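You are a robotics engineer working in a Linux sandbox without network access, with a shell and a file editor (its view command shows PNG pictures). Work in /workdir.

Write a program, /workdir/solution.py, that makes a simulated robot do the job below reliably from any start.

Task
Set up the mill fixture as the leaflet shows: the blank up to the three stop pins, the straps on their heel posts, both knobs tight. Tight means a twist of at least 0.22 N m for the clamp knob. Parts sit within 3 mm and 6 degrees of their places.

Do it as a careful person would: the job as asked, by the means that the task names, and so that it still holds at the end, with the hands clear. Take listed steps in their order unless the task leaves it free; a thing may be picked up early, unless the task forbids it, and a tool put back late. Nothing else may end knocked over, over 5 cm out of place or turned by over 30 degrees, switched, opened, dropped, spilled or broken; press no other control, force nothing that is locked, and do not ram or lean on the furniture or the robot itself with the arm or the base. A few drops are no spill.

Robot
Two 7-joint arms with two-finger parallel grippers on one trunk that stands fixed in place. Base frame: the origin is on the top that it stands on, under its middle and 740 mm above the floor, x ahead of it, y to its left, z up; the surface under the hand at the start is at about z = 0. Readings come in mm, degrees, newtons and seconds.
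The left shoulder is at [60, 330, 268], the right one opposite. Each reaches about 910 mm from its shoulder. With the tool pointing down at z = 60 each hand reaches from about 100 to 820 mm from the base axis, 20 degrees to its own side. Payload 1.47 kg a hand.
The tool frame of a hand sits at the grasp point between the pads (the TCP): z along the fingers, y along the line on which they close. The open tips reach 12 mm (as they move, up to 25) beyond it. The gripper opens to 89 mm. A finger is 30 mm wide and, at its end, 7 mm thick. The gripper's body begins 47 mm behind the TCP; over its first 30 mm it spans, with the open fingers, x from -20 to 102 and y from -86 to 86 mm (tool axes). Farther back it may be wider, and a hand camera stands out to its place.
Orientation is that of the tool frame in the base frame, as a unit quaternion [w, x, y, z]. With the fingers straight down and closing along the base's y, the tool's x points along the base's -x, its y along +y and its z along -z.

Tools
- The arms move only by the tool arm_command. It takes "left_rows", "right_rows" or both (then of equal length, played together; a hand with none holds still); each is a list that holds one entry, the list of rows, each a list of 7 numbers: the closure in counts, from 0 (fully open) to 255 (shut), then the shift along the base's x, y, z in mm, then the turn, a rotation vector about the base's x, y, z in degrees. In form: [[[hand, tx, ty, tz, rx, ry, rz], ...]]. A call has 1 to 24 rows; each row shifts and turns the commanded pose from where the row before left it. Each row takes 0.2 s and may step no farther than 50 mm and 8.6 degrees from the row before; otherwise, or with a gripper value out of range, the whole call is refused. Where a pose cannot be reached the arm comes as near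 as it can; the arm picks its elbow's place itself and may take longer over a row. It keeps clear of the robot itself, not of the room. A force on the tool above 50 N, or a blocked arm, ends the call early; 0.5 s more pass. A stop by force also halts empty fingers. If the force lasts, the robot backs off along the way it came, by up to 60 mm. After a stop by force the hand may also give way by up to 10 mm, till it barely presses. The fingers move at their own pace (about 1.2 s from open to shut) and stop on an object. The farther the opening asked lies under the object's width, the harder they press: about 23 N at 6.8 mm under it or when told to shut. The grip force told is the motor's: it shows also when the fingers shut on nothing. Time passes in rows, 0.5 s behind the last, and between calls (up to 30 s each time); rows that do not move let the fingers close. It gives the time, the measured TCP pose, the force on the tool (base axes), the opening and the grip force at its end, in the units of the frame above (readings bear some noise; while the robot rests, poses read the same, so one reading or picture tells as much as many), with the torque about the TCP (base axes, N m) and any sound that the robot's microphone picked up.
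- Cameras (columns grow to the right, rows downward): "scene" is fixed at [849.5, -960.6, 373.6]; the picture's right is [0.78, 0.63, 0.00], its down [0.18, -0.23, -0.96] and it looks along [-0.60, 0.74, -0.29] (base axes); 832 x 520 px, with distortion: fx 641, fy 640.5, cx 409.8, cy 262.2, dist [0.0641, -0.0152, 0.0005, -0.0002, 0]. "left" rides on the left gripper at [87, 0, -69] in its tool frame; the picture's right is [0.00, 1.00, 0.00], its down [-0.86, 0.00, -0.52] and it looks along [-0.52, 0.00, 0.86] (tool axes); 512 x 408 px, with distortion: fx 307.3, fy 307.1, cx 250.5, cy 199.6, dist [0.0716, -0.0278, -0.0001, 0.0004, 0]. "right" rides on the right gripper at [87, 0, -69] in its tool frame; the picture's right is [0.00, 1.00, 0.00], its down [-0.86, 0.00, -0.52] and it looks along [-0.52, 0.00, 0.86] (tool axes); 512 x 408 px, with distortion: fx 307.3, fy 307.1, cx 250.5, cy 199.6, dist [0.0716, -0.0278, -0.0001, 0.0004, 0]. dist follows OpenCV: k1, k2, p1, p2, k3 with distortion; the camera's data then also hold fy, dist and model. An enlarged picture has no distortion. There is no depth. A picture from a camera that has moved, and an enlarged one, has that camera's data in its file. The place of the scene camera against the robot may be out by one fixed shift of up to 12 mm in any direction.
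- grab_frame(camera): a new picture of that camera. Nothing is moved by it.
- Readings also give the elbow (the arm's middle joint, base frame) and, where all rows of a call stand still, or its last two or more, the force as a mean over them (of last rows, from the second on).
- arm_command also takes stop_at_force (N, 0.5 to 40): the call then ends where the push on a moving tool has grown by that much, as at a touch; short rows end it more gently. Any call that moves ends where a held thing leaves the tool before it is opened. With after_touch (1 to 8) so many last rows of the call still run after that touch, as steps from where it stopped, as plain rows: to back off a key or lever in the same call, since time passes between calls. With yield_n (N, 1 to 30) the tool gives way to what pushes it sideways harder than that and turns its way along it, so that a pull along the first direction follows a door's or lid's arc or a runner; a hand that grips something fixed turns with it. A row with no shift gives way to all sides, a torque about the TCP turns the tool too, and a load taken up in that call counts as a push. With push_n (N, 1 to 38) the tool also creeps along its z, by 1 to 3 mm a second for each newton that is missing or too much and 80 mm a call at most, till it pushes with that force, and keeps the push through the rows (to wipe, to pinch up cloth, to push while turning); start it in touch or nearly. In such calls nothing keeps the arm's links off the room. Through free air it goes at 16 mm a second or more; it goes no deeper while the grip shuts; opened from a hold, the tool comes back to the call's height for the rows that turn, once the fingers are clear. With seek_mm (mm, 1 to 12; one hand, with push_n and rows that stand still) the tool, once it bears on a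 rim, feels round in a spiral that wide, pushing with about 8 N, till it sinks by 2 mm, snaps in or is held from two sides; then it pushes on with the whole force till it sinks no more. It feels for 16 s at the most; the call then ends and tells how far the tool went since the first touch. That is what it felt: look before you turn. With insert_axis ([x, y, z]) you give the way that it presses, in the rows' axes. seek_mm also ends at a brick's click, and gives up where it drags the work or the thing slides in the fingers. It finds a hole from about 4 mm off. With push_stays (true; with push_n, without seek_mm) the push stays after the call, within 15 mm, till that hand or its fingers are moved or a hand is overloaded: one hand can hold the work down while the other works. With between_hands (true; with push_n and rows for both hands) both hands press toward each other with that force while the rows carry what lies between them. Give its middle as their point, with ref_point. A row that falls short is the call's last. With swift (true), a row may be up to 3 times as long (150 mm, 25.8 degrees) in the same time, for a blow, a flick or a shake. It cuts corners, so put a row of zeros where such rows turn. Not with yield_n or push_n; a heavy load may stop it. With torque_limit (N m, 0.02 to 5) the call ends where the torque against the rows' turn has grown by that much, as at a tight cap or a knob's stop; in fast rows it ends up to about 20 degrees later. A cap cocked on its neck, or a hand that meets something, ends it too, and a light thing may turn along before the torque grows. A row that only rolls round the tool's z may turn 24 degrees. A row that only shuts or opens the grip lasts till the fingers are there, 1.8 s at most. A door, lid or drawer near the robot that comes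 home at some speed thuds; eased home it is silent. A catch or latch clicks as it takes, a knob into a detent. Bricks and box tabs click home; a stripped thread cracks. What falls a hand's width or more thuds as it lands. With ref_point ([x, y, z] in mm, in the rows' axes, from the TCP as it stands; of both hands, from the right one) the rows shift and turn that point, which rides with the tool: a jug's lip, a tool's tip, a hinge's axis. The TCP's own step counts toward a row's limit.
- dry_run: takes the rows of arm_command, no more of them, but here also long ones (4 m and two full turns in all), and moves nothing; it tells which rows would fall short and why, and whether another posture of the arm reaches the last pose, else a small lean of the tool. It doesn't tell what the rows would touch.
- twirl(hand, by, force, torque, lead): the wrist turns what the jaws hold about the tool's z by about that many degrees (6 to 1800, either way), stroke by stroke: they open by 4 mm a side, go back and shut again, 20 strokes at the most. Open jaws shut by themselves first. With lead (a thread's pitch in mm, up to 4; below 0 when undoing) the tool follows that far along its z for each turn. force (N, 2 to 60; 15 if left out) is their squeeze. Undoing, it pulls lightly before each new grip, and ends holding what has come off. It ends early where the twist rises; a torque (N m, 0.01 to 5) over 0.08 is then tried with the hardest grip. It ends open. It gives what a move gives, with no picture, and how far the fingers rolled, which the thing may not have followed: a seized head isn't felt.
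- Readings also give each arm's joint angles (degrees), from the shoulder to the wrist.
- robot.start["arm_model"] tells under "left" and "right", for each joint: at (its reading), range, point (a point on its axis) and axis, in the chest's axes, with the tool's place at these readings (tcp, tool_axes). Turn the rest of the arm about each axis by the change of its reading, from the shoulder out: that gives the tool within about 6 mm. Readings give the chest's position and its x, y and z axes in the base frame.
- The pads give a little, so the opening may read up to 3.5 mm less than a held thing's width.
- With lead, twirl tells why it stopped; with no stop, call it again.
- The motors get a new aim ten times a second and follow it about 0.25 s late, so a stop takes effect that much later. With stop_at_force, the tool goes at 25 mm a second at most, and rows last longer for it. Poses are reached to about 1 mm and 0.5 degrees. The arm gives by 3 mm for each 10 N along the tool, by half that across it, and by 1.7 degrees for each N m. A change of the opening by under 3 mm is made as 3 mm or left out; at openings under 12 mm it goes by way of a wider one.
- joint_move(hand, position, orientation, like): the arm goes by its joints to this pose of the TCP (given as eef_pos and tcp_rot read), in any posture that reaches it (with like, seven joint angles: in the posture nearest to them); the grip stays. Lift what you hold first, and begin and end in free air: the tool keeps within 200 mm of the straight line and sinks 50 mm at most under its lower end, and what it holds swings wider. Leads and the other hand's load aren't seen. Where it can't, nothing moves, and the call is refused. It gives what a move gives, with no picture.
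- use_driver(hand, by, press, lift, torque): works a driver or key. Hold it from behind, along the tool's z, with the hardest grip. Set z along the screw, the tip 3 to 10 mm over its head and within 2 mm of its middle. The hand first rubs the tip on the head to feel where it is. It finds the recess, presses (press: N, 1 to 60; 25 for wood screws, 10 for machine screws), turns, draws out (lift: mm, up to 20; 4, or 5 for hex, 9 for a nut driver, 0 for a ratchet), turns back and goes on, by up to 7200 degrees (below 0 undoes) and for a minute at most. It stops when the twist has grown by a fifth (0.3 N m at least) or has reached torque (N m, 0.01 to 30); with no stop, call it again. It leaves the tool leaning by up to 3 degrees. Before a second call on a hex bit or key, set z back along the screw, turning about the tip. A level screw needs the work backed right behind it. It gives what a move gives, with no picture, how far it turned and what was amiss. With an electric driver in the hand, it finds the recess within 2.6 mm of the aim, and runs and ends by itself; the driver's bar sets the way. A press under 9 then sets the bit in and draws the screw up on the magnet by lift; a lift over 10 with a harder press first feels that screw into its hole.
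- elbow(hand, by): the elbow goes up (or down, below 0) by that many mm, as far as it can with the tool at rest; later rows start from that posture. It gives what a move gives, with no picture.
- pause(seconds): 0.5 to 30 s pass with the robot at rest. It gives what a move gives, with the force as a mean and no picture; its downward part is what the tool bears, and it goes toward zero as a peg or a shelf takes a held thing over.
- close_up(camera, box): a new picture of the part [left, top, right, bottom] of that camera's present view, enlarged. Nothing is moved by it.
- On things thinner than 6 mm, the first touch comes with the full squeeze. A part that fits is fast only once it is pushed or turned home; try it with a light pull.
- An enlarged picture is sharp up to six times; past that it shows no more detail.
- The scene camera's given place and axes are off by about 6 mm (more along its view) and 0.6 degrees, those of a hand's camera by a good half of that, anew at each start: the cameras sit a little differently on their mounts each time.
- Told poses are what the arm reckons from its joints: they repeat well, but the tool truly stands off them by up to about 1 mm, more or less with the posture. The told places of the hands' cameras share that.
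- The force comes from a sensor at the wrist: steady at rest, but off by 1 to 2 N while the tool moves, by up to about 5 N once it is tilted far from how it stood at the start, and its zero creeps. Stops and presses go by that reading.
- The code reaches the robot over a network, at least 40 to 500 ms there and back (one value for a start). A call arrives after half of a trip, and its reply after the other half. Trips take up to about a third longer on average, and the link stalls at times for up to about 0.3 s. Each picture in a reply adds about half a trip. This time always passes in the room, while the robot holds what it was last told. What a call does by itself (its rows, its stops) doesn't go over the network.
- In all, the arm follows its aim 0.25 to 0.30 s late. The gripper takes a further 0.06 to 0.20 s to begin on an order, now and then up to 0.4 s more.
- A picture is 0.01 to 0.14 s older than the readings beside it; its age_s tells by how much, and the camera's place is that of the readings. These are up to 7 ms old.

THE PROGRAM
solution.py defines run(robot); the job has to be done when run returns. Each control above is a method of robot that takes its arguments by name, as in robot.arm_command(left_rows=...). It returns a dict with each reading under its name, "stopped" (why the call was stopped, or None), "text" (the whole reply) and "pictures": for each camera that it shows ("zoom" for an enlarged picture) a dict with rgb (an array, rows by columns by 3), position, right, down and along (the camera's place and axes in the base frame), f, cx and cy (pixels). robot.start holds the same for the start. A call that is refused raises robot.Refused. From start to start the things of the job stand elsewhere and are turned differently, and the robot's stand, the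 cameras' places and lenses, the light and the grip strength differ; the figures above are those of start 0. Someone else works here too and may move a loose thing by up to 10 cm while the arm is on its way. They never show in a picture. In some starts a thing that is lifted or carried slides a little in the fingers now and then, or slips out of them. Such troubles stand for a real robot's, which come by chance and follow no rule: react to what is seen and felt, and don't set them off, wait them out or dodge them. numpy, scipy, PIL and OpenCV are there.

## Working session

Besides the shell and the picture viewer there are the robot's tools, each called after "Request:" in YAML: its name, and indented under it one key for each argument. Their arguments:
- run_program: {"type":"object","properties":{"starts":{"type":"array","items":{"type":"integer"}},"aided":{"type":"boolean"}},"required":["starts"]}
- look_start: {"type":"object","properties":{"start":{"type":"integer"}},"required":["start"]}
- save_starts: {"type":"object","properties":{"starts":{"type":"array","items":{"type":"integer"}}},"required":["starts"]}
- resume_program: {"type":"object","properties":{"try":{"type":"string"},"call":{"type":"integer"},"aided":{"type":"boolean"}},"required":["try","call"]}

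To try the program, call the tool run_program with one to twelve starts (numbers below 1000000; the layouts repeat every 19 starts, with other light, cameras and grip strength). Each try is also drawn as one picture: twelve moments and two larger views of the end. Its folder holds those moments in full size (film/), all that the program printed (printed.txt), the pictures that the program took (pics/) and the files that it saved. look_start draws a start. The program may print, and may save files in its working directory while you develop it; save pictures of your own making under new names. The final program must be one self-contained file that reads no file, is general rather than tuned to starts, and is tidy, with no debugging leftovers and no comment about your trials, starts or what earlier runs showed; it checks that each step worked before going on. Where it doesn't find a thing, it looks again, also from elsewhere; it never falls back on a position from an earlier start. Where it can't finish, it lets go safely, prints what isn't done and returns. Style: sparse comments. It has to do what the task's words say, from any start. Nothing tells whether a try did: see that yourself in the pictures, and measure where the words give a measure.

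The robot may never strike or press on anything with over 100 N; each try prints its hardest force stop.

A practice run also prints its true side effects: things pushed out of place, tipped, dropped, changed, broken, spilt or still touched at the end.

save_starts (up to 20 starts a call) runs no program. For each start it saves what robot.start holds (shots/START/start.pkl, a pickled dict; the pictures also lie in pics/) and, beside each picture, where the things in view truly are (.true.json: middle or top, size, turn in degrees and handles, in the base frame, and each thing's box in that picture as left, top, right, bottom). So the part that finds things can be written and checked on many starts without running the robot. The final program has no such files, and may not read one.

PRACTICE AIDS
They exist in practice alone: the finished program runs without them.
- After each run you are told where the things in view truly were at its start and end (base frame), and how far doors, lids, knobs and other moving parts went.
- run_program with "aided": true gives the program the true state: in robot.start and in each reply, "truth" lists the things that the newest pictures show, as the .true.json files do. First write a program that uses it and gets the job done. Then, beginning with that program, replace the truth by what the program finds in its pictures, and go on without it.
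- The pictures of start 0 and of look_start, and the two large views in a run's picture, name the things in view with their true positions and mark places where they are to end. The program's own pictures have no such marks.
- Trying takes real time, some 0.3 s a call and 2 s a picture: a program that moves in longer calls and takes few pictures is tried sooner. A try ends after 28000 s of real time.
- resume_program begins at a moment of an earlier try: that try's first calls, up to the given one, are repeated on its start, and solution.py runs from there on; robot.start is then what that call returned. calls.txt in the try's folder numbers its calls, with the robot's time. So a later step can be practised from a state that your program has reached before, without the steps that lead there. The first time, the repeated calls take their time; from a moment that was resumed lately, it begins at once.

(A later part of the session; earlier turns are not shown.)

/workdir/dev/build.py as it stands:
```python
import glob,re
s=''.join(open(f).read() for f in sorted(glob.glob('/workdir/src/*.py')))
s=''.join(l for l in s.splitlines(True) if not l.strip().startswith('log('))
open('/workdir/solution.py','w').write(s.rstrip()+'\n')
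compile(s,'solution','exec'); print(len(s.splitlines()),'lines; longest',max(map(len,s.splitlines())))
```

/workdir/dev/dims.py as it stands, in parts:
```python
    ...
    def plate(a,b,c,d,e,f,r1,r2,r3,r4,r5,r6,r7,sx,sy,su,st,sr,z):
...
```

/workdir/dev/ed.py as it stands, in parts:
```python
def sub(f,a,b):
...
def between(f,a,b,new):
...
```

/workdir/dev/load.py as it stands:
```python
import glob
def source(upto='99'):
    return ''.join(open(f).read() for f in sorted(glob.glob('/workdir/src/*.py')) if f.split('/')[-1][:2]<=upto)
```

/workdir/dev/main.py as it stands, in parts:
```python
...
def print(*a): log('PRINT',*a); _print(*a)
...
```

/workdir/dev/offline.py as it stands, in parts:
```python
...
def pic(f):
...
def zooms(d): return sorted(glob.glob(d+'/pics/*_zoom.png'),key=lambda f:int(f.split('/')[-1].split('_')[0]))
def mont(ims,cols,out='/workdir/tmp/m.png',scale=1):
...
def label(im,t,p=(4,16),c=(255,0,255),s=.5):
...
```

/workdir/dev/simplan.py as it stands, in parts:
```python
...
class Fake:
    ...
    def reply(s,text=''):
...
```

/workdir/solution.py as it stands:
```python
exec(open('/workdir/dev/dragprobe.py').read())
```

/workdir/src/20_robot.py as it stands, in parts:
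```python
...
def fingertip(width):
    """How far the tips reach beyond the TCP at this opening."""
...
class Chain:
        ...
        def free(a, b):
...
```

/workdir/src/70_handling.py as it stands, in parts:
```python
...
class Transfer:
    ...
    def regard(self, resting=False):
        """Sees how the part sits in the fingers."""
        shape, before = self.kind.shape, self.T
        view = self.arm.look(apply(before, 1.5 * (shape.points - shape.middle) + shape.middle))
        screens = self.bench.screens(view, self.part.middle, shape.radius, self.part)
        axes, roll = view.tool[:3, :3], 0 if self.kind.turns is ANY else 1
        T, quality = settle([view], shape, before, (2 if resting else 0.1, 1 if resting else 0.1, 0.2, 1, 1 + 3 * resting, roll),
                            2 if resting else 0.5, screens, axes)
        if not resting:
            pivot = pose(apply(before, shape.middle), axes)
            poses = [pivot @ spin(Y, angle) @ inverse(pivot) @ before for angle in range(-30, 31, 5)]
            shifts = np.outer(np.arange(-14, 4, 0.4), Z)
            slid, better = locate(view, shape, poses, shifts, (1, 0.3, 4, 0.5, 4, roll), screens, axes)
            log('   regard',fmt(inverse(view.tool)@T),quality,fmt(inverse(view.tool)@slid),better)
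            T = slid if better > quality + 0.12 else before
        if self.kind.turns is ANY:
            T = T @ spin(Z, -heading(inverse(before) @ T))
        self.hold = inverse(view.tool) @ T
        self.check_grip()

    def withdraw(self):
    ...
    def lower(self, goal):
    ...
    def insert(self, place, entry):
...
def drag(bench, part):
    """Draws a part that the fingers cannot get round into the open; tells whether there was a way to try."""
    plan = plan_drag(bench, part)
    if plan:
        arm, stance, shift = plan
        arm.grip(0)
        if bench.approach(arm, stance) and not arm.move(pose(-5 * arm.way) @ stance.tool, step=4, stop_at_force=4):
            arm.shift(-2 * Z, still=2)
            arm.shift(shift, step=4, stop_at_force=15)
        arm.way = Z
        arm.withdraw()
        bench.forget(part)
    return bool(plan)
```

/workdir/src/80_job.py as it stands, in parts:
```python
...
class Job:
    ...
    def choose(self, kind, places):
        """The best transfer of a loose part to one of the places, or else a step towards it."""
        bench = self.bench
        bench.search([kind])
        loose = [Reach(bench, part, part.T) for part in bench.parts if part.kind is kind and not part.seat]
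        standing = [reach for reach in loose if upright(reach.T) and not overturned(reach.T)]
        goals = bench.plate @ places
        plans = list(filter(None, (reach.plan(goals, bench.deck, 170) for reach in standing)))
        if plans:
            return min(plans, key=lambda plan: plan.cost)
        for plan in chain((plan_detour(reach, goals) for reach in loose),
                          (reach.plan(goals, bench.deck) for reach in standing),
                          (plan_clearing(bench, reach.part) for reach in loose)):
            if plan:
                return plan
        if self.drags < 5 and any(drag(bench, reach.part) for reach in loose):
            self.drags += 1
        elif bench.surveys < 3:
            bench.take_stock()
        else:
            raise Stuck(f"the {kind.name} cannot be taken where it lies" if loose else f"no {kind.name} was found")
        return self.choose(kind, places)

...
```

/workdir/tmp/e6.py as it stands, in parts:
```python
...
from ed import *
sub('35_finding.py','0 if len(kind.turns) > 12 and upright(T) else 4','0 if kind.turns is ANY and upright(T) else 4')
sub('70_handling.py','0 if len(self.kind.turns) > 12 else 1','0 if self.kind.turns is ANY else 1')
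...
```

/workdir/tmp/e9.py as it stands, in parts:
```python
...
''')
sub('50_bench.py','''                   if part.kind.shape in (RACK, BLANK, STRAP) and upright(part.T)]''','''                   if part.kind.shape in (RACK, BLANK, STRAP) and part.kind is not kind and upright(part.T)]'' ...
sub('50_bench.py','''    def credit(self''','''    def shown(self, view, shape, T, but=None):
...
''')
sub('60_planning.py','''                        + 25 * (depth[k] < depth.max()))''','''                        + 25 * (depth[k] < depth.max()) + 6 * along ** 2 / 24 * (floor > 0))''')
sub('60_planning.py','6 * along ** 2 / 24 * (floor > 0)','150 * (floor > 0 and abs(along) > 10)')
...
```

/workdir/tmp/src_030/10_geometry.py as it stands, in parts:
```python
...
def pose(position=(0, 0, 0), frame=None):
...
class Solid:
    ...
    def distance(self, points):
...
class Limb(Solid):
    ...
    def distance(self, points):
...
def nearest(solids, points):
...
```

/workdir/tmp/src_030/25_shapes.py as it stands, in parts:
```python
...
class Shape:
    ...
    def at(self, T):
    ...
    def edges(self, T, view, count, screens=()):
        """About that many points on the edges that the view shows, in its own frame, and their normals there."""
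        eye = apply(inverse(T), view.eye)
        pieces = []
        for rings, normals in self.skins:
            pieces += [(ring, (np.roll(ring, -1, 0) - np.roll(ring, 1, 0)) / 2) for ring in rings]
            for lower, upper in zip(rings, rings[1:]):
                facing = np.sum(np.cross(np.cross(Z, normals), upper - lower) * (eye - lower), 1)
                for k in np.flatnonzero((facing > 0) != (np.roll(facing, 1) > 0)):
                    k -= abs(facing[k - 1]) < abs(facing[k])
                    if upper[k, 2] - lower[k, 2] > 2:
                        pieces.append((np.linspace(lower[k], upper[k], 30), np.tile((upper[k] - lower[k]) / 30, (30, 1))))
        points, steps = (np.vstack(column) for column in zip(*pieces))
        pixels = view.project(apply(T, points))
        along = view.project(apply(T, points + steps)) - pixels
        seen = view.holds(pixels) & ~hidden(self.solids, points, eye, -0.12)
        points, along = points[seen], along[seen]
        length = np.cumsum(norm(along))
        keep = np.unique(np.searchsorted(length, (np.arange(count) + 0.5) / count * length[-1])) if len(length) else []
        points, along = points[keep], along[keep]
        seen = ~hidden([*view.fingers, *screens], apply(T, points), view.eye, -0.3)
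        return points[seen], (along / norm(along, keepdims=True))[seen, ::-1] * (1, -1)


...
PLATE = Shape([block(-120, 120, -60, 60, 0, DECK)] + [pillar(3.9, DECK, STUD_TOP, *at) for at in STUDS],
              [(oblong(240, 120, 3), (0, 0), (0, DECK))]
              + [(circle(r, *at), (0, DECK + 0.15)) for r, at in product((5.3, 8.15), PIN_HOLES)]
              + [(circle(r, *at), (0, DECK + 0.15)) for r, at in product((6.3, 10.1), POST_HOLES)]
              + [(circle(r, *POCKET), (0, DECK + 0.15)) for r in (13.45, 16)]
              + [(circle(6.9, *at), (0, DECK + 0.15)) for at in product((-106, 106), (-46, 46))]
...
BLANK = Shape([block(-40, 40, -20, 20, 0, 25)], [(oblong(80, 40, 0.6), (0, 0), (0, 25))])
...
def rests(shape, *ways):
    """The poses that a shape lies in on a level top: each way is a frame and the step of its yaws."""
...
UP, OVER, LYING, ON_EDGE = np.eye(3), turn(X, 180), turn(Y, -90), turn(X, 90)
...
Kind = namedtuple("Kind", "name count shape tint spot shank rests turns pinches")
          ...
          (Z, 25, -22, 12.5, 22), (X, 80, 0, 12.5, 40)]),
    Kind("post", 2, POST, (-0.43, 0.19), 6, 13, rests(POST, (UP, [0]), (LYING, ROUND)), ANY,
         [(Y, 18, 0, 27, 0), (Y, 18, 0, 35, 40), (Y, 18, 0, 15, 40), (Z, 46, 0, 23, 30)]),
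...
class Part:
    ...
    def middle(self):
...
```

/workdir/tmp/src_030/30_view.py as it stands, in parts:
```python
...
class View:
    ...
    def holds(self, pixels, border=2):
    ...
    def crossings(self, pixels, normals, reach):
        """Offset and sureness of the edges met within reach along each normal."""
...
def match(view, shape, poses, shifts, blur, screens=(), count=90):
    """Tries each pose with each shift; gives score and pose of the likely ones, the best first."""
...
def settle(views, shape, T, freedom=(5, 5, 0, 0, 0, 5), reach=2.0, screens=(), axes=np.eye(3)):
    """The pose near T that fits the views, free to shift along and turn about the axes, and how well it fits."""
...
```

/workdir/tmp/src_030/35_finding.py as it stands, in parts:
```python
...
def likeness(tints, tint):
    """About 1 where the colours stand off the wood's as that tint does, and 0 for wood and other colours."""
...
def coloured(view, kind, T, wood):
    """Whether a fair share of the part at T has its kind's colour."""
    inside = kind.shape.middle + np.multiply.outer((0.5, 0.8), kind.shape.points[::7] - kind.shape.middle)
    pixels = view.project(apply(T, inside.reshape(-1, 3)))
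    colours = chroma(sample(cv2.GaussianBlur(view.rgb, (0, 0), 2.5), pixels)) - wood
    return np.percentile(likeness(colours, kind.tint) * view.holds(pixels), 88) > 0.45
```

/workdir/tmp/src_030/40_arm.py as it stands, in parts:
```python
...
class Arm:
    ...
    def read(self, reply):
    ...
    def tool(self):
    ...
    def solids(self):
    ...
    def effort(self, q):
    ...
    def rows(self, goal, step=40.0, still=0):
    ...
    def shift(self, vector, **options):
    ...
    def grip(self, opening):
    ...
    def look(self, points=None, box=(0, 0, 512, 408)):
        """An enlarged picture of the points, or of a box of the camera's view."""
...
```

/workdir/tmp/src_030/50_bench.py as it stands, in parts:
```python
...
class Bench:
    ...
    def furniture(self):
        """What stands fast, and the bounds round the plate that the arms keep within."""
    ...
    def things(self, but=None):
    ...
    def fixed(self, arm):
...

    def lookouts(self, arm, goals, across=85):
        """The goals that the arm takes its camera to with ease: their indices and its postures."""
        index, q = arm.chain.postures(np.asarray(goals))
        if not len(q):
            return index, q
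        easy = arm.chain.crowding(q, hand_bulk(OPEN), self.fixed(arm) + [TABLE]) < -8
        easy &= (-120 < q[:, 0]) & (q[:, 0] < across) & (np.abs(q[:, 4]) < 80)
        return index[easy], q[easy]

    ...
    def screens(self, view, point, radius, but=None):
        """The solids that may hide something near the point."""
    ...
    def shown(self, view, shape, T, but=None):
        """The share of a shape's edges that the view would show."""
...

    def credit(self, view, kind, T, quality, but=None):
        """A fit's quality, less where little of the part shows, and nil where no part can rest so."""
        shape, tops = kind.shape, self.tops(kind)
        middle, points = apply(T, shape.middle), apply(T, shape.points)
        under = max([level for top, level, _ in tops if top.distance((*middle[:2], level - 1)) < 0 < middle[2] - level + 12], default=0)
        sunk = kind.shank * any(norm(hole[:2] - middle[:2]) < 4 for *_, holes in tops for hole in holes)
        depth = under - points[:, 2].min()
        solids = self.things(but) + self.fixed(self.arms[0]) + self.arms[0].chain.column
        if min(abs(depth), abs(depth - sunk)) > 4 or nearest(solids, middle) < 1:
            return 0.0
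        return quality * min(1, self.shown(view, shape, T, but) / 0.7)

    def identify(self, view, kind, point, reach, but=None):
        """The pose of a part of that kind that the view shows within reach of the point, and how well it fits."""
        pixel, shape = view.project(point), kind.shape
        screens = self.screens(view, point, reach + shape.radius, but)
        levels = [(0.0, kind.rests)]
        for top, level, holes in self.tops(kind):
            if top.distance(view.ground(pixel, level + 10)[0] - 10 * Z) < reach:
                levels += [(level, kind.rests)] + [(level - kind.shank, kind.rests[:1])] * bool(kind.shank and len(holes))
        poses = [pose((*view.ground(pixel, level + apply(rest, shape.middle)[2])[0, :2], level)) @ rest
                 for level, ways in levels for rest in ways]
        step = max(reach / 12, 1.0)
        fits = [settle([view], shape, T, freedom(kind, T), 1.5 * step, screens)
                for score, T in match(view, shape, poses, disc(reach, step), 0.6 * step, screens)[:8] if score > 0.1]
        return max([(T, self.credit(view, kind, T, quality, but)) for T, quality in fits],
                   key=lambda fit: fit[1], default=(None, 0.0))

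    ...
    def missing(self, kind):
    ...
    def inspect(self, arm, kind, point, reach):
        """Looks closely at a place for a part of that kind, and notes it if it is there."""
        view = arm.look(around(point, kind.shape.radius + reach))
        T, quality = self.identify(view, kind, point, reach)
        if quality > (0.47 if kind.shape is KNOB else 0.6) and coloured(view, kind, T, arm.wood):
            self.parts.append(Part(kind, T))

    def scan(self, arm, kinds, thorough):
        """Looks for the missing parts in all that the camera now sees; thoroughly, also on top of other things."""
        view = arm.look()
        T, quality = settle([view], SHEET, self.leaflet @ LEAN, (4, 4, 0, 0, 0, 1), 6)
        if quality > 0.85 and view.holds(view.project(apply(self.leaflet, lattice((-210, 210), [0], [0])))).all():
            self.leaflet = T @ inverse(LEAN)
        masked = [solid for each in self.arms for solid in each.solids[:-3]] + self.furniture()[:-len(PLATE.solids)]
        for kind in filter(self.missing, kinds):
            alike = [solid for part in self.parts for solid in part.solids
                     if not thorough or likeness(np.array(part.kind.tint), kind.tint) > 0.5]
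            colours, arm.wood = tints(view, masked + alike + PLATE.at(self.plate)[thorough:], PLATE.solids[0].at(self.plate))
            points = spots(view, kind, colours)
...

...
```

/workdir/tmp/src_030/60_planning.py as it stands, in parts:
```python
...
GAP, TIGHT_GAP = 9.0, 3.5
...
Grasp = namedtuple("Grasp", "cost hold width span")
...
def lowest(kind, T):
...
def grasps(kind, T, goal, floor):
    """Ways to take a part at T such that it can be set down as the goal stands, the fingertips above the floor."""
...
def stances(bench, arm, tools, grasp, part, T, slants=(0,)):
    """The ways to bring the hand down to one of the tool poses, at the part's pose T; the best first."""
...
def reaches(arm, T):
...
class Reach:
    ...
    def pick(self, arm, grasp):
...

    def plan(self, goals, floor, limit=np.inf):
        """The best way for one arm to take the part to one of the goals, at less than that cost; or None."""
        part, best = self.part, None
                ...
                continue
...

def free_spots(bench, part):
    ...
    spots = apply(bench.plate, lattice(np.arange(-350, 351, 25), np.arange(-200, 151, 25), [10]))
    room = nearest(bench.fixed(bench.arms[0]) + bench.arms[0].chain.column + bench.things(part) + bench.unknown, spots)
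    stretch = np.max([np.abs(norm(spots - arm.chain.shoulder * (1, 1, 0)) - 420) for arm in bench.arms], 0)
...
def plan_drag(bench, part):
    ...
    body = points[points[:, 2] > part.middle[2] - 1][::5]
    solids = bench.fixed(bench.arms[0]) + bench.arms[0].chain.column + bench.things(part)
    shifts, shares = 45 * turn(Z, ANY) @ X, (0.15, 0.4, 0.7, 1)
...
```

```bash
cd /workdir; cat > tmp/e11.py <<'EOF'
import sys; sys.path.insert(0,'/workdir/dev')
from ed import *
sub('35_finding.py','''    return np.percentile(likeness(colours, kind.tint) * view.holds(pixels), 88) > 0.45
''','''    rank, least = (60, 0.55) if kind.shape is STRAP else (88, 0.45)
    return np.percentile(likeness(colours, kind.tint) * view.holds(pixels), rank) > least
''')
sub('50_bench.py','def credit(self, view, kind, T, quality, but=None):','def credit(self, view, kind, T, quality):')
sub('50_bench.py','solids = self.things(but) + self.fixed(self.arms[0]) + self.arms[0].chain.column\n','')
sub('50_bench.py','''        depth = under - points[:, 2].min()
                if min(abs(depth), abs(depth - sunk)) > 4 or nearest(solids, middle) < 1:''','''        depth = under - points[:, 2].min()
        if min(abs(depth), abs(depth - sunk)) > 4 or nearest(self.standing(), middle) < 1:''')
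sub('50_bench.py','self.shown(view, shape, T, but) / 0.7','self.shown(view, shape, T) / 0.7')
sub('50_bench.py','''        under = max([level for top, level, _ in tops if top.distance((*middle[:2], level - 1)) < 0 < middle[2] - level + 12], default=0)
''','''        under = max([level for top, level, _ in tops
                     if top.distance((*middle[:2], level - 1)) < 0 and middle[2] > level - 12], default=0)
''')
sub('50_bench.py','''    def lookouts(self''','''    def standing(self, but=None):
        """All that stands on the bench."""
        return self.furniture() + self.things(but) + [solid for arm in self.arms for solid in arm.chain.column]

    def lookouts(self''')
sub('50_bench.py','def identify(self, view, kind, point, reach, but=None):','def identify(self, view, kind, point, reach, wood):')
sub('50_bench.py','screens = self.screens(view, point, reach + shape.radius, but)','screens = self.screens(view, point, reach + shape.radius)')
sub('50_bench.py','''[(T, self.credit(view, kind, T, quality, but)) for T, quality in fits],''','''[(T, self.credit(view, kind, T, quality)) for T, quality in fits if coloured(view, kind, T, wood)],''')
sub('50_bench.py','''self.identify(view, kind, point, reach)
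        if quality > (0.47 if kind.shape is KNOB else 0.6) and coloured(view, kind, T, arm.wood):''','''self.identify(view, kind, point, reach, arm.wood)
        if quality > (0.47 if kind.shape is KNOB else 0.6):''')
sub('60_planning.py','nearest(bench.fixed(bench.arms[0]) + bench.arms[0].chain.column + bench.things(part) + bench.unknown, spots)','nearest(bench.standing(part) + bench.unknown, spots)')
sub('60_planning.py','solids = bench.fixed(bench.arms[0]) + bench.arms[0].chain.column + bench.things(part)','solids = bench.standing(part)')
EOF
python3 tmp/e11.py; python3 dev/build.py; awk 'length>120{print FILENAME":"FNR": "$0}' src/*.py | grep -v "log("; python3 -m pyflakes solution.py 2>&1 | head; python3 - <<'EOF'
import ast,re,collections
s=open('/workdir/solution.py').read(); t=ast.parse(s)
names=collections.Counter(re.findall(r'[A-Za-z_]\w*',s))
for n in ast.walk(t):
    if isinstance(n,(ast.FunctionDef,ast.ClassDef)) and names[n.name]<2: print('unused',n.name)
    if isinstance(n,ast.Name) and isinstance(n.ctx,ast.Store) and names[n.id]<2: print('unused',n.id)
    if isinstance(n,ast.Attribute) and isinstance(n.ctx,ast.Store) and names[n.attr]<2: print('unused attr',n.attr)
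    if isinstance(n,ast.alias) and names[n.asname or n.name]<2: print('unused import',n.name)
    if isinstance(n,ast.FunctionDef):
        used={x.id for x in ast.walk(n) if isinstance(x,ast.Name) and isinstance(x.ctx,ast.Load)}
        st={x.id for x in ast.walk(n) if isinstance(x,ast.Name) and isinstance(x.ctx,ast.Store)}|{a.arg for a in n.args.args}
        if st-used-{'_','self'}: print(n.name,st-used-{'_','self'})
EOF
```

```text
1849 lines; longest 131
src/25_shapes.py:48:                         pieces.append((np.linspace(lower[k], upper[k], 30), np.tile((upper[k] - lower[k]) / 30, (30, 1))))
src/25_shapes.py:121:     Kind("blank", 1, BLANK, (0.3, -0.04), 15, 0, rests(BLANK, (UP, range(0, 180, 4)), (ON_EDGE, range(0, 180, 4))), [0, 180],
src/25_shapes.py:122:          [(Y, 40, 0, 12.5, 0), (Y, 40, 22, 12.5, 22), (Y, 40, -22, 12.5, 22), (Z, 25, 0, 12.5, 0), (Z, 25, 22, 12.5, 22),
src/25_shapes.py:136: SEATS += [Seat(f"strap {n}", KIND["strap"], flat(u, 0, yaw, DECK + 25), 21) for n, u, yaw in ((1, -66, 180), (2, 66, 0))]
src/25_shapes.py:137: SEATS += [Seat(f"knob {n}", KIND["knob"], flat(*at, z=DECK + 35), 3, pose(8 * Z)) for n, at in enumerate(STUDS[::-1], 1)]
src/30_view.py:48:         return (cv2.GaussianBlur(field, (0, 0), blur) - cv2.GaussianBlur(field, (0, 0), 2 * blur + 4)) * np.hypot(1.3, 0.6 * blur)
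src/30_view.py:102:             rows.append((100 * np.einsum("kni,ni->nk", moved, normals), *view.crossings(pixels, normals, 2 * wide), wide))
src/30_view.py:130:     fits = [settle([view], shape, T, freedom, 1.2, screens, axes) for _, T in match(view, shape, poses, shifts, 0.5, screens)[:6]]
src/40_arm.py:80:         return [[closure, *(shift / count).tolist(), *(swing / count).tolist()]] * count + [[closure] + [0.0] * 6] * still
src/40_arm.py:105:         if level - self.tool[2, 3] > 30 and not self.shift(18 * self.way, step=4.5) and "force" in (self.reply["stopped"] or ""):
src/50_bench.py:185:                 levels += [(level, kind.rests)] + [(level - kind.shank, kind.rests[:1])] * bool(kind.shank and len(holes))
src/50_bench.py:198:         poses = [pose(part.middle) @ spin(Z, yaw) @ pose(-part.middle) @ part.T for yaw in range(-2 * free[5], 2 * free[5] + 1, 2)]
src/50_bench.py:206:         """Takes the plate's pose anew, where enough of it shows round the point or else farther out; gives the close view."""
src/50_bench.py:209:             T, quality = settle([arm.look() if wide else close], PLATE, self.plate, (2, 2, 0.7, 0, 0, 0.7), 3, self.things())
src/50_bench.py:245:             colours, arm.wood = tints(view, masked + alike + PLATE.at(self.plate)[thorough:], PLATE.solids[0].at(self.plate))
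src/50_bench.py:254:                 if self.missing(kind) and nearest([s for p in self.parts if p.kind is kind for s in p.solids], point) > 1:
src/50_bench.py:286:         """Finds missing parts: any near where one was lost, then those kinds all over the bench, at last from lower down."""
src/60_planning.py:111:         return any(self.pick(arm, grasp) for grasp in grasps(self.part.kind, self.T, self.T, lowest(self.part.kind, self.T) - 1)
src/60_planning.py:190:     """An arm, its stance with the shut fingertips on top of a part, and a shift that draws it into the open; or None."""
src/60_planning.py:198:     tools = np.array([pose(top, tool_frame(yaw, tilt)) @ pose((-x, -y, -fingertip(0))) for tilt, x, y in touches for yaw in ANY])
src/70_handling.py:78:         T, quality = settle([view], shape, before, (2 if resting else 0.1, 1 if resting else 0.1, 0.2, 1, 1 + 3 * resting, roll),
src/80_job.py:99:                    for stance in stances(bench, arm, bench.plate @ tools, Grasp(0, None, width, width + GAP), part, part.T)]
src/80_job.py:100:         for arm, stance in sorted(options, key=lambda option: option[1].cost + option[0].effort(option[1].posture) / 8)[:4]:
src/80_job.py:189:         """Fills the seats in order. Till it is clamped, the blank is checked again after whatever may have shifted it."""
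python3.13: No module named pyflakes
unused run
```

```bash
cd /workdir; cat > tmp/e12.py <<'EOF'
import sys; sys.path.insert(0,'/workdir/dev')
from ed import *
sub('25_shapes.py','''                    if upper[k, 2] - lower[k, 2] > 2:
                        pieces.append((np.linspace(lower[k], upper[k], 30), np.tile((upper[k] - lower[k]) / 30, (30, 1))))
''','''                    rise = upper[k] - lower[k]
                    if rise[2] > 2:
                        pieces.append((np.linspace(lower[k], upper[k], 30), np.tile(rise / 30, (30, 1))))
''')
between('25_shapes.py','    Kind("blank"','    Kind("post"','''    Kind("blank", 1, BLANK, (0.3, -0.04), 15, 0,
         rests(BLANK, (UP, range(0, 180, 4)), (ON_EDGE, range(0, 180, 4))), [0, 180],
         [(Y, 40, 0, 12.5, 0), (Y, 40, 22, 12.5, 22), (Y, 40, -22, 12.5, 22),
          (Z, 25, 0, 12.5, 0), (Z, 25, 22, 12.5, 22), (Z, 25, -22, 12.5, 22), (X, 80, 0, 12.5, 40)]),
''')
sub('25_shapes.py','DECK + 25), 21) for n, u, yaw in','DECK + 25), 21)\n          for n, u, yaw in')
sub('25_shapes.py','pose(8 * Z)) for n, at in','pose(8 * Z))\n          for n, at in')
sub('30_view.py','''        return (cv2.GaussianBlur(field, (0, 0), blur) - cv2.GaussianBlur(field, (0, 0), 2 * blur + 4)) * np.hypot(1.3, 0.6 * blur)
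''','''        near, far = (cv2.GaussianBlur(field, (0, 0), spread) for spread in (blur, 2 * blur + 4))
        return (near - far) * np.hypot(1.3, 0.6 * blur)
''')
sub('30_view.py','''            rows.append((100 * np.einsum("kni,ni->nk", moved, normals), *view.crossings(pixels, normals, 2 * wide), wide))
''','''            slope = 100 * np.einsum("kni,ni->nk", moved, normals)
            rows.append((slope, *view.crossings(pixels, normals, 2 * wide), wide))
''')
sub('30_view.py','screens, axes) for _, T in match(','screens, axes)\n            for _, T in match(')
sub('40_arm.py','''        return [[closure, *(shift / count).tolist(), *(swing / count).tolist()]] * count + [[closure] + [0.0] * 6] * still
''','''        return [[closure, *(np.r_[shift, swing] / count).tolist()]] * count + [[closure] + [0.0] * 6] * still
''')
sub('40_arm.py','''        if level - self.tool[2, 3] > 30 and not self.shift(18 * self.way, step=4.5) and "force" in (self.reply["stopped"] or ""):
            self.grip(self.width + 12)
''','''        if level - self.tool[2, 3] > 30:
            self.shift(18 * self.way, step=4.5)
            if "force" in (self.reply["stopped"] or ""):
                self.grip(self.width + 12)
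''')
sub('50_bench.py','''                levels += [(level, kind.rests)] + [(level - kind.shank, kind.rests[:1])] * bool(kind.shank and len(holes))
''','''                levels.append((level, kind.rests))
                if kind.shank and len(holes):
                    levels.append((level - kind.shank, kind.rests[:1]))
''')
sub('50_bench.py','@ part.T for yaw in range(-2 * free[5]','@ part.T\n                 for yaw in range(-2 * free[5]')
sub('50_bench.py','"""Takes the plate\'s pose anew, where enough of it shows round the point or else farther out; gives the close view."""','"""Takes the plate\'s pose anew, from round the point or else from farther out; gives the close view."""')
sub('50_bench.py','''            T, quality = settle([arm.look() if wide else close], PLATE, self.plate, (2, 2, 0.7, 0, 0, 0.7), 3, self.things())
''','''            view = arm.look() if wide else close
            T, quality = settle([view], PLATE, self.plate, (2, 2, 0.7, 0, 0, 0.7), 3, self.things())
''')
sub('50_bench.py','''        masked = [solid for each in self.arms for solid in each.solids[:-3]] + self.furniture()[:-len(PLATE.solids)]
''','''        plate = PLATE.at(self.plate)
        masked = [solid for each in self.arms for solid in each.solids[:-3]] + self.furniture()[:-len(plate)]
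''')
sub('50_bench.py','masked + alike + PLATE.at(self.plate)[thorough:], PLATE.solids[0].at(self.plate))','masked + alike + plate[thorough:], plate[0])')
sub('50_bench.py','''                if self.missing(kind) and nearest([s for p in self.parts if p.kind is kind for s in p.solids], point) > 1:
''','''                found = [solid for part in self.parts if part.kind is kind for solid in part.solids]
                if self.missing(kind) and nearest(found, point) > 1:
''')
sub('50_bench.py','"""Finds missing parts: any near where one was lost, then those kinds all over the bench, at last from lower down."""','"""Finds missing parts: any near where one was lost, then those kinds everywhere, at last from lower down."""')
between('60_planning.py','        return any(self.pick(arm, grasp) for grasp in grasps(self.part.kind','\n    def plan(','''        kind, T = self.part.kind, self.T
        return any(self.pick(arm, grasp) for grasp in grasps(kind, T, T, lowest(kind, T) - 1)
                   for arm in self.bench.arms if reaches(arm, T))
''')
sub('60_planning.py','"""An arm, its stance with the shut fingertips on top of a part, and a shift that draws it into the open; or None."""','"""An arm, its stance with the shut fingertips on a part, and a shift that draws it into the open; or None."""')
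sub('60_planning.py','-fingertip(0))) for tilt, x, y in touches','-fingertip(0)))\n                      for tilt, x, y in touches')
between('70_handling.py','        T, quality = settle([view], shape, before, (2 if','        if not resting:','''        free, reach = ((2, 1, 0.2, 1, 4, roll), 2) if resting else ((0.1, 0.1, 0.2, 1, 1, roll), 0.5)
        T, quality = settle([view], shape, before, free, reach, screens, axes)
''')
between('80_job.py','        bench = self.bench\n        options = [(arm, stance)','            arm.withdraw()\n            arm.grip(width)','''        bench, grasp = self.bench, Grasp(0, None, width, width + GAP)
        options = [(stance.cost + arm.effort(stance.posture) / 8, arm, stance) for arm in bench.arms
                   for stance in stances(bench, arm, bench.plate @ tools, grasp, part, part.T)]
        for _, arm, stance in sorted(options, key=lambda option: option[0])[:4]:
''')
sub('80_job.py','"""Fills the seats in order. Till it is clamped, the blank is checked again after whatever may have shifted it."""','"""Fills the seats in order. Till it is clamped, the blank is checked after whatever may have shifted it."""')
EOF
python3 tmp/e12.py; python3 dev/build.py; awk 'length>120{print FILENAME":"FNR": "$0}' solution.py; cd tmp;  (timeout 300 python3 ../dev/simplan.py "[14,11]" "[0]" > sp.txt 2>&1 &) ; timeout 300 python3 ../dev/simplan.py "[6,13,15]" "[0]" 2>&1 | tail; cat sp.txt
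```

```text
1866 lines; longest 120
6 0 t40 swing 2096 (5, 'line', 2) 
13 0 t89 swing 2598 (4, 'line', 10) strap:134
15 0 t74 swing 2695 (7, 'line', 10) 
14 0 t117 swing 2799 (2, 'line', 3) blank:103; the arm found no way to the blank; blank:125; blank:152
11 0 t55 swing 1788 (2, 'line', 2) strap:164
```

```bash
cd /workdir; python3 dev/build.py; cp solution.py tmp/clean_033.py; cp -r src tmp/src_033; grep -n "log(" solution.py | head
```

```text
1866 lines; longest 120
567:        smooth = cv2.GaussianBlur(np.log(self.rgb + 20), (0, 0), 0.9)
722:    red, green, blue = np.moveaxis(np.log(rgb + 4), -1, 0)
```

Request:
run_program:
  starts: [209,212,216,222,223,224]

```text
start 209: the program ran to its end; ended at 1162 s after 630 calls; force stops 0; side effects: none; picture: runs/033_start209/film.png
truly, at the start (base frame, mm): stop pin middle [117.0, -92.0, 16.0], turned -146.0 degrees; stop pin middle [71.0, -158.0, 16.0], turned 77.0 degrees; stop pin middle [189.0, -94.0, 16.0], turned -154.0 degrees; heel post middle [400.0, -114.0, 23.0], turned -160.0 degrees; heel post middle [205.0, -159.0, 23.0], turned -27.0 degrees; aluminium blank middle [236.0, -390.0, 13.0], turned 51.0 degrees; strap clamp middle [381.0, -454.0, 5.0], turned 87.0 degrees; strap clamp middle [568.0, -464.0, 5.0], turned -36.0 degrees; height puck middle [26.0, -126.0, 19.0], turned -139.0 degrees; clamp knob middle [507.0, -516.0, 12.0], turned -124.0 degrees; clamp knob middle [638.0, -334.0, 12.0], turned 65.0 degrees; fixture leaflet middle [627.0, -99.0, 133.0], turned -43.0 degrees; pin rack middle [267.0, -72.0, 11.0], turned -45.0 degrees
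truly, at the end (base frame, mm): stop pin middle [420.0, -256.0, 23.0], turned -90.0 degrees; stop pin middle [451.0, -287.0, 23.0], turned 158.0 degrees; stop pin middle [382.0, -258.0, 23.0], turned -135.0 degrees; heel post middle [480.0, -356.0, 30.0], turned 156.0 degrees; heel post middle [352.0, -227.0, 30.0], turned -178.0 degrees; aluminium blank middle [416.0, -290.0, 33.0], turned 135.0 degrees; strap clamp middle [462.0, -338.0, 50.0], turned -45.0 degrees; strap clamp middle [370.0, -245.0, 50.0], turned 135.0 degrees; height puck middle [411.0, -346.0, 23.0], turned -85.0 degrees; clamp knob middle [460.0, -337.0, 66.0], turned -135.0 degrees; clamp knob middle [371.0, -245.0, 66.0], turned 80.0 degrees; fixture leaflet middle [627.0, -99.0, 133.0], turned -43.0 degrees; pin rack middle [267.0, -72.0, 11.0], turned -45.0 degrees; reel of wire middle [232.0, 402.0, 22.0], turned -35.0 degrees
The fixture is set up.

start 212: the program ran to its end; ended at 1423 s after 657 calls; force stops 0; side effects: none; picture: runs/033_start212/film.png
truly, at the start (base frame, mm): stop pin middle [388.0, 466.0, 16.0], turned -43.0 degrees; stop pin middle [500.0, 360.0, 7.0], turned 137.0 degrees; stop pin middle [446.0, 494.0, 16.0], turned 123.0 degrees; heel post middle [699.0, 266.0, 23.0], turned 154.0 degrees; heel post middle [725.0, 594.0, 23.0], turned -81.0 degrees; aluminium blank middle [751.0, 501.0, 13.0], turned -70.0 degrees; strap clamp middle [233.0, -65.0, 5.0], turned 52.0 degrees; strap clamp middle [345.0, 359.0, 5.0], turned 45.0 degrees; height puck middle [536.0, 434.0, 19.0], turned -16.0 degrees; clamp knob middle [482.0, 390.0, 12.0], turned 47.0 degrees; clamp knob middle [192.0, 128.0, 12.0], turned 43.0 degrees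; fixture leaflet middle [531.0, -2.0, 133.0], turned -127.0 degrees
truly, at the end (base frame, mm): stop pin middle [451.0, 217.0, 23.0], turned -158.0 degrees; stop pin middle [420.0, 186.0, 23.0], turned -68.0 degrees; stop pin middle [449.0, 254.0, 23.0], turned -45.0 degrees; heel post middle [480.0, 285.0, 30.0], turned -160.0 degrees; heel post middle [352.0, 156.0, 30.0], turned 131.0 degrees; aluminium blank middle [417.0, 221.0, 33.0], turned -135.0 degrees; strap clamp middle [463.0, 267.0, 50.0], turned 45.0 degrees; strap clamp middle [370.0, 175.0, 50.0], turned -135.0 degrees; height puck middle [360.0, 225.0, 23.0], turned 104.0 degrees; clamp knob middle [372.0, 175.0, 66.0], turned -4.0 degrees; clamp knob middle [462.0, 265.0, 66.0], turned -18.0 degrees; fixture leaflet middle [531.0, -2.0, 133.0], turned -127.0 degrees; pin rack middle [635.0, 369.0, 11.0], turned -135.0 degrees; spares carton middle [232.0, -486.0, 30.0], turned -137.0 degrees
knob 2: the knob is no longer there
The fixture is set up.

start 216: the program ran to its end; ended at 1439 s after 717 calls; force stops 0; side effects: none; picture: runs/033_start216/film.png
truly, at the start (base frame, mm): stop pin middle [317.0, 285.0, 16.0], turned 93.0 degrees; stop pin middle [464.0, 362.0, 16.0], turned -142.0 degrees; stop pin middle [561.0, 239.0, 7.0], turned 49.0 degrees; heel post middle [583.0, 442.0, 23.0], turned 15.0 degrees; heel post middle [681.0, 386.0, 9.0], turned -135.0 degrees; aluminium blank middle [718.0, 577.0, 13.0], turned -37.0 degrees; strap clamp middle [294.0, 34.0, 5.0], turned -111.0 degrees; strap clamp middle [233.0, 275.0, 5.0], turned 83.0 degrees; height puck middle [711.0, 436.0, 19.0], turned 13.0 degrees; clamp knob middle [191.0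, 42.0, 12.0], turned -103.0 degrees; clamp knob middle [163.0, -26.0, 12.0], turned -56.0 degrees; fixture leaflet middle [534.0, -23.0, 133.0], turned -129.0 degrees
truly, at the end (base frame, mm): stop pin middle [449.0, 254.0, 23.0], turned -103.0 degrees; stop pin middle [451.0, 217.0, 23.0], turned -158.0 degrees; stop pin middle [420.0, 186.0, 23.0], turned -66.0 degrees; heel post middle [480.0, 285.0, 30.0], turned 44.0 degrees; heel post middle [352.0, 156.0, 30.0], turned 163.0 degrees; aluminium blank middle [417.0, 220.0, 33.0], turned 45.0 degrees; strap clamp middle [462.0, 267.0, 50.0], turned 45.0 degrees; strap clamp middle [370.0, 174.0, 50.0], turned -135.0 degrees; height puck middle [361.0, 225.0, 23.0], turned -46.0 degrees; clamp knob middle [461.0, 265.0, 66.0], turned -81.0 degrees; clamp knob middle [372.0, 175.0, 66.0], turned -7.0 degrees; fixture leaflet middle [534.0, -23.0, 133.0], turned -129.0 degrees; pin rack middle [699.0, 299.0, 11.0], turned -136.0 degrees
The fixture is set up.

start 222: the program ran to its end; ended at 1414 s after 630 calls; force stops 0; side effects: none; picture: runs/033_start222/film.png
truly, at the start (base frame, mm): stop pin middle [148.0, 97.0, 16.0], turned 58.0 degrees; stop pin middle [360.0, 264.0, 16.0], turned -162.0 degrees; heel post middle [62.0, 181.0, 23.0], turned 88.0 degrees; aluminium blank middle [347.0, 89.0, 13.0], turned -132.0 degrees; strap clamp middle [315.0, -334.0, 5.0], turned -53.0 degrees; strap clamp middle [183.0, -338.0, 5.0], turned -61.0 degrees; height puck middle [178.0, 229.0, 19.0], turned 44.0 degrees; clamp knob middle [211.0, -194.0, 12.0], turned 160.0 degrees; clamp knob middle [329.0, -174.0, 12.0], turned -107.0 degrees; fixture leaflet middle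 [517.0, 148.0, 133.0], turned -90.0 degrees; pin rack middle [288.0, 310.0, 11.0], turned -90.0 degrees; reel of wire middle [598.0, 670.0, 22.0], turned -80.0 degrees
truly, at the end (base frame, mm): stop pin middle [266.0, 28.0, 23.0], turned -67.0 degrees; stop pin middle [266.0, 72.0, 23.0], turned 90.0 degrees; stop pin middle [238.0, 98.0, 23.0], turned 45.0 degrees; heel post middle [238.0, 141.0, 30.0], turned -136.0 degrees; heel post middle [238.0, -41.0, 30.0], turned -34.0 degrees; aluminium blank middle [239.0, 51.0, 33.0], turned -90.0 degrees; strap clamp middle [238.0, 117.0, 50.0], turned 90.0 degrees; strap clamp middle [238.0, -17.0, 50.0], turned -90.0 degrees; height puck middle [196.0, 14.0, 23.0], turned -153.0 degrees; clamp knob middle [237.0, 114.0, 66.0], turned -176.0 degrees; clamp knob middle [238.0, -15.0, 66.0], turned -105.0 degrees; fixture leaflet middle [517.0, 148.0, 133.0], turned -90.0 degrees; pin rack middle [288.0, 310.0, 11.0], turned -90.0 degrees
The fixture is set up.

start 223: the program ran to its end; ended at 1571 s after 661 calls; force stops 0; side effects: none; picture: runs/033_start223/film.png
truly, at the start (base frame, mm): stop pin middle [132.0, 219.0, 16.0], turned 75.0 degrees; stop pin middle [118.0, -107.0, 16.0], turned 30.0 degrees; stop pin middle [293.0, 31.0, 16.0], turned -164.0 degrees; heel post middle [320.0, -38.0, 23.0], turned -17.0 degrees; heel post middle [218.0, -251.0, 23.0], turned 144.0 degrees; aluminium blank middle [-125.0, 21.0, 13.0], turned 0.0 degrees; strap clamp middle [404.0, -366.0, 5.0], turned 4.0 degrees; strap clamp middle [636.0, -308.0, 5.0], turned 34.0 degrees; height puck middle [156.0, 165.0, 19.0], turned 95.0 degrees; clamp knob middle [433.0, -138.0,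 12.0], turned 101.0 degrees; clamp knob middle [246.0, -374.0, 12.0], turned -96.0 degrees; fixture leaflet middle [536.0, -1.0, 133.0], turned -48.0 degrees; pin rack middle [126.0, 69.0, 11.0], turned -45.0 degrees
truly, at the end (base frame, mm): stop pin middle [310.0, -146.0, 23.0], turned 158.0 degrees; stop pin middle [241.0, -116.0, 23.0], turned -162.0 degrees; heel post middle [210.0, -86.0, 30.0], turned 179.0 degrees; heel post middle [339.0, -214.0, 30.0], turned -170.0 degrees; aluminium blank middle [274.0, -149.0, 33.0], turned -45.0 degrees; strap clamp middle [322.0, -197.0, 50.0], turned -45.0 degrees; strap clamp middle [228.0, -103.0, 50.0], turned 136.0 degrees; height puck middle [270.0, -205.0, 23.0], turned 97.0 degrees; clamp knob middle [320.0, -194.0, 66.0], turned 78.0 degrees; clamp knob middle [230.0, -104.0, 66.0], turned 7.0 degrees; fixture leaflet middle [536.0, -1.0, 133.0], turned -48.0 degrees; pin rack middle [126.0, 69.0, 11.0], turned -45.0 degrees
blank: the arm found no way to the blank
blank: the arm found no way to the blank
knob 2: the knob is not in the fingers
The fixture is set up.

start 224: the program ran to its end; ended at 1235 s after 662 calls; force stops 0; side effects: none; picture: runs/033_start224/film.png
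truly, at the start (base frame, mm): stop pin middle [363.0, 261.0, 16.0], turned -166.0 degrees; stop pin middle [335.0, 164.0, 16.0], turned 92.0 degrees; heel post middle [416.0, 494.0, 23.0], turned 164.0 degrees; heel post middle [317.0, 601.0, 23.0], turned -91.0 degrees; aluminium blank middle [114.0, 464.0, 13.0], turned 40.0 degrees; strap clamp middle [42.0, 122.0, 5.0], turned -16.0 degrees; strap clamp middle [113.0, -167.0, 5.0], turned 99.0 degrees; height puck middle [407.0, 181.0, 19.0], turned 96.0 degrees; clamp knob middle [344.0, 93.0, 12.0], turned -12.0 degrees; clamp knob middle [123.0, 68.0, 12.0], turned 162.0 degrees; fixture leaflet middle [534.0, 115.0, 133.0], turned -91.0 degrees; pin rack middle [288.0, 410.0, 11.0], turned -90.0 degrees
truly, at the end (base frame, mm): stop pin middle [266.0, 172.0, 23.0], turned -135.0 degrees; stop pin middle [238.0, 198.0, 23.0], turned -58.0 degrees; stop pin middle [266.0, 128.0, 23.0], turned -110.0 degrees; heel post middle [238.0, 241.0, 30.0], turned -1.0 degrees; heel post middle [238.0, 59.0, 30.0], turned 134.0 degrees; aluminium blank middle [239.0, 151.0, 33.0], turned -90.0 degrees; strap clamp middle [238.0, 216.0, 50.0], turned 90.0 degrees; strap clamp middle [238.0, 83.0, 50.0], turned -90.0 degrees; height puck middle [196.0, 114.0, 23.0], turned 111.0 degrees; clamp knob middle [239.0, 85.0, 66.0], turned -30.0 degrees; clamp knob middle [237.0, 214.0, 66.0], turned -174.0 degrees; fixture leaflet middle [534.0, 115.0, 133.0], turned -91.0 degrees; pin rack middle [288.0, 410.0, 11.0], turned -90.0 degrees
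The fixture is set up.
```

View /workdir/runs/033_start223/film.png

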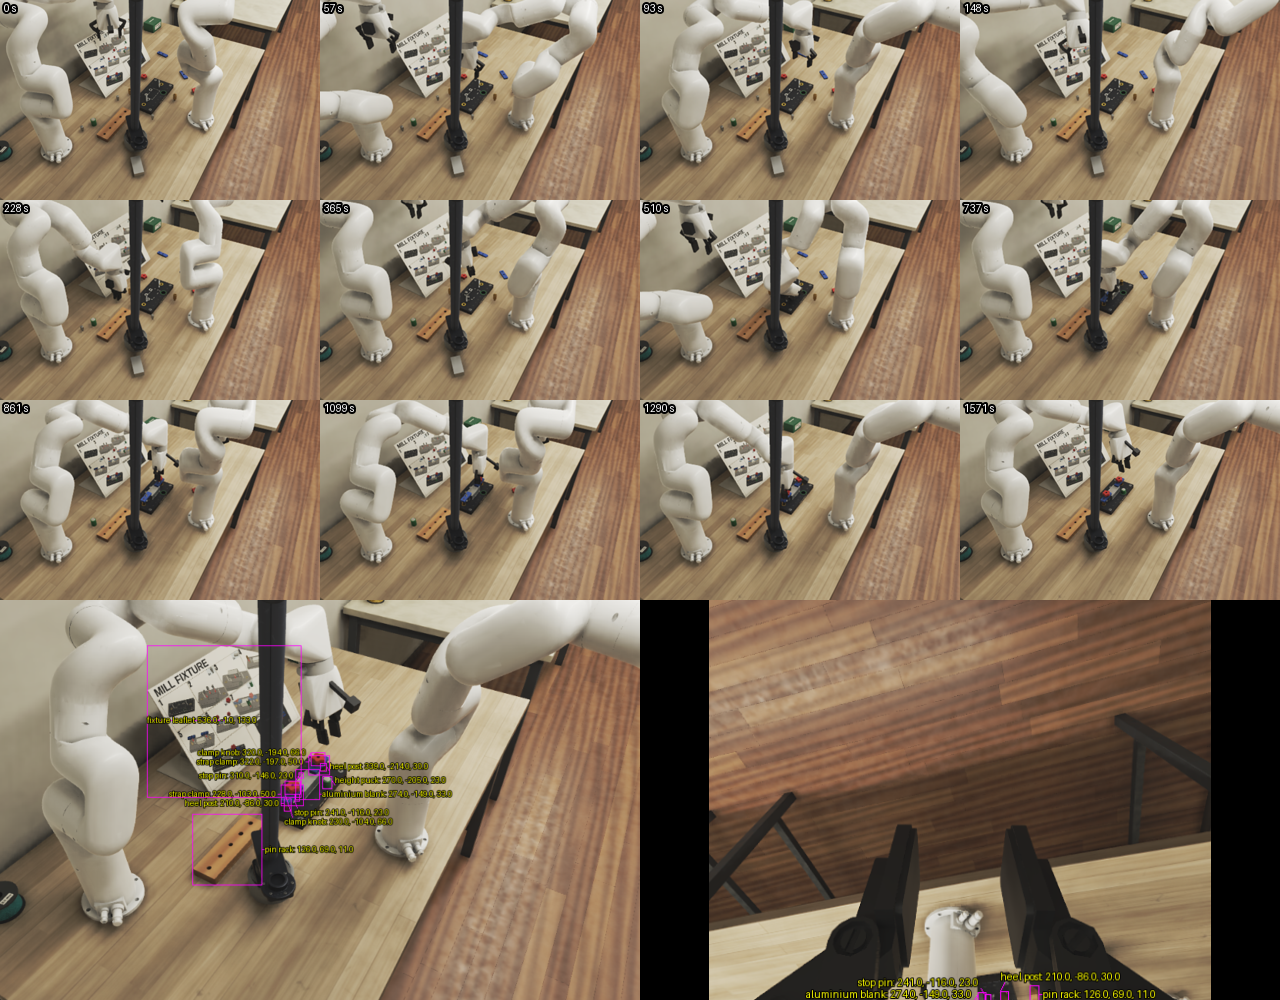

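```bash
cd /workdir; ls runs/033_start223 runs/033_start223/film; cat > tmp/last.py <<'EOF'
exec(open('/workdir/dev/offline.py').read())
ims=[]
for d in sorted(sum([glob.glob(g) for g in sys.argv[1:]],[])):
    z=zooms(d)
    ims+=[label(np.ascontiguousarray(pic(f)['rgb']),d.split('/')[-1]) for f in z[-2:]]
mont(ims,4,scale=.8)
EOF
python3 tmp/last.py 'runs/033*'
```

```text
runs/033_start223:
calls.txt
film
film.png
pics
printed.txt
solution.py

runs/033_start223/film:
00_0s.png
01_57s.png
02_93s.png
03_148s.png
04_228s.png
05_365s.png
06_510s.png
07_737s.png
08_861s.png
09_1099s.png
10_1290s.png
11_1571s.png
```

```bash
cd /workdir; cat > tmp/last.py <<'EOF'
exec(open('/workdir/dev/offline.py').read())
ims=[]
for d in sorted(sum([glob.glob(g) for g in sys.argv[1:]],[])):
    z=zooms(d)
    ims+=[label(np.ascontiguousarray(pic(f)['rgb']),d.split('/')[-1]) for f in (z[-9],z[-8],z[-2])]
mont(ims,6,scale=.62)
EOF
python3 tmp/last.py 'runs/033*'
```

```text
(no output)
```

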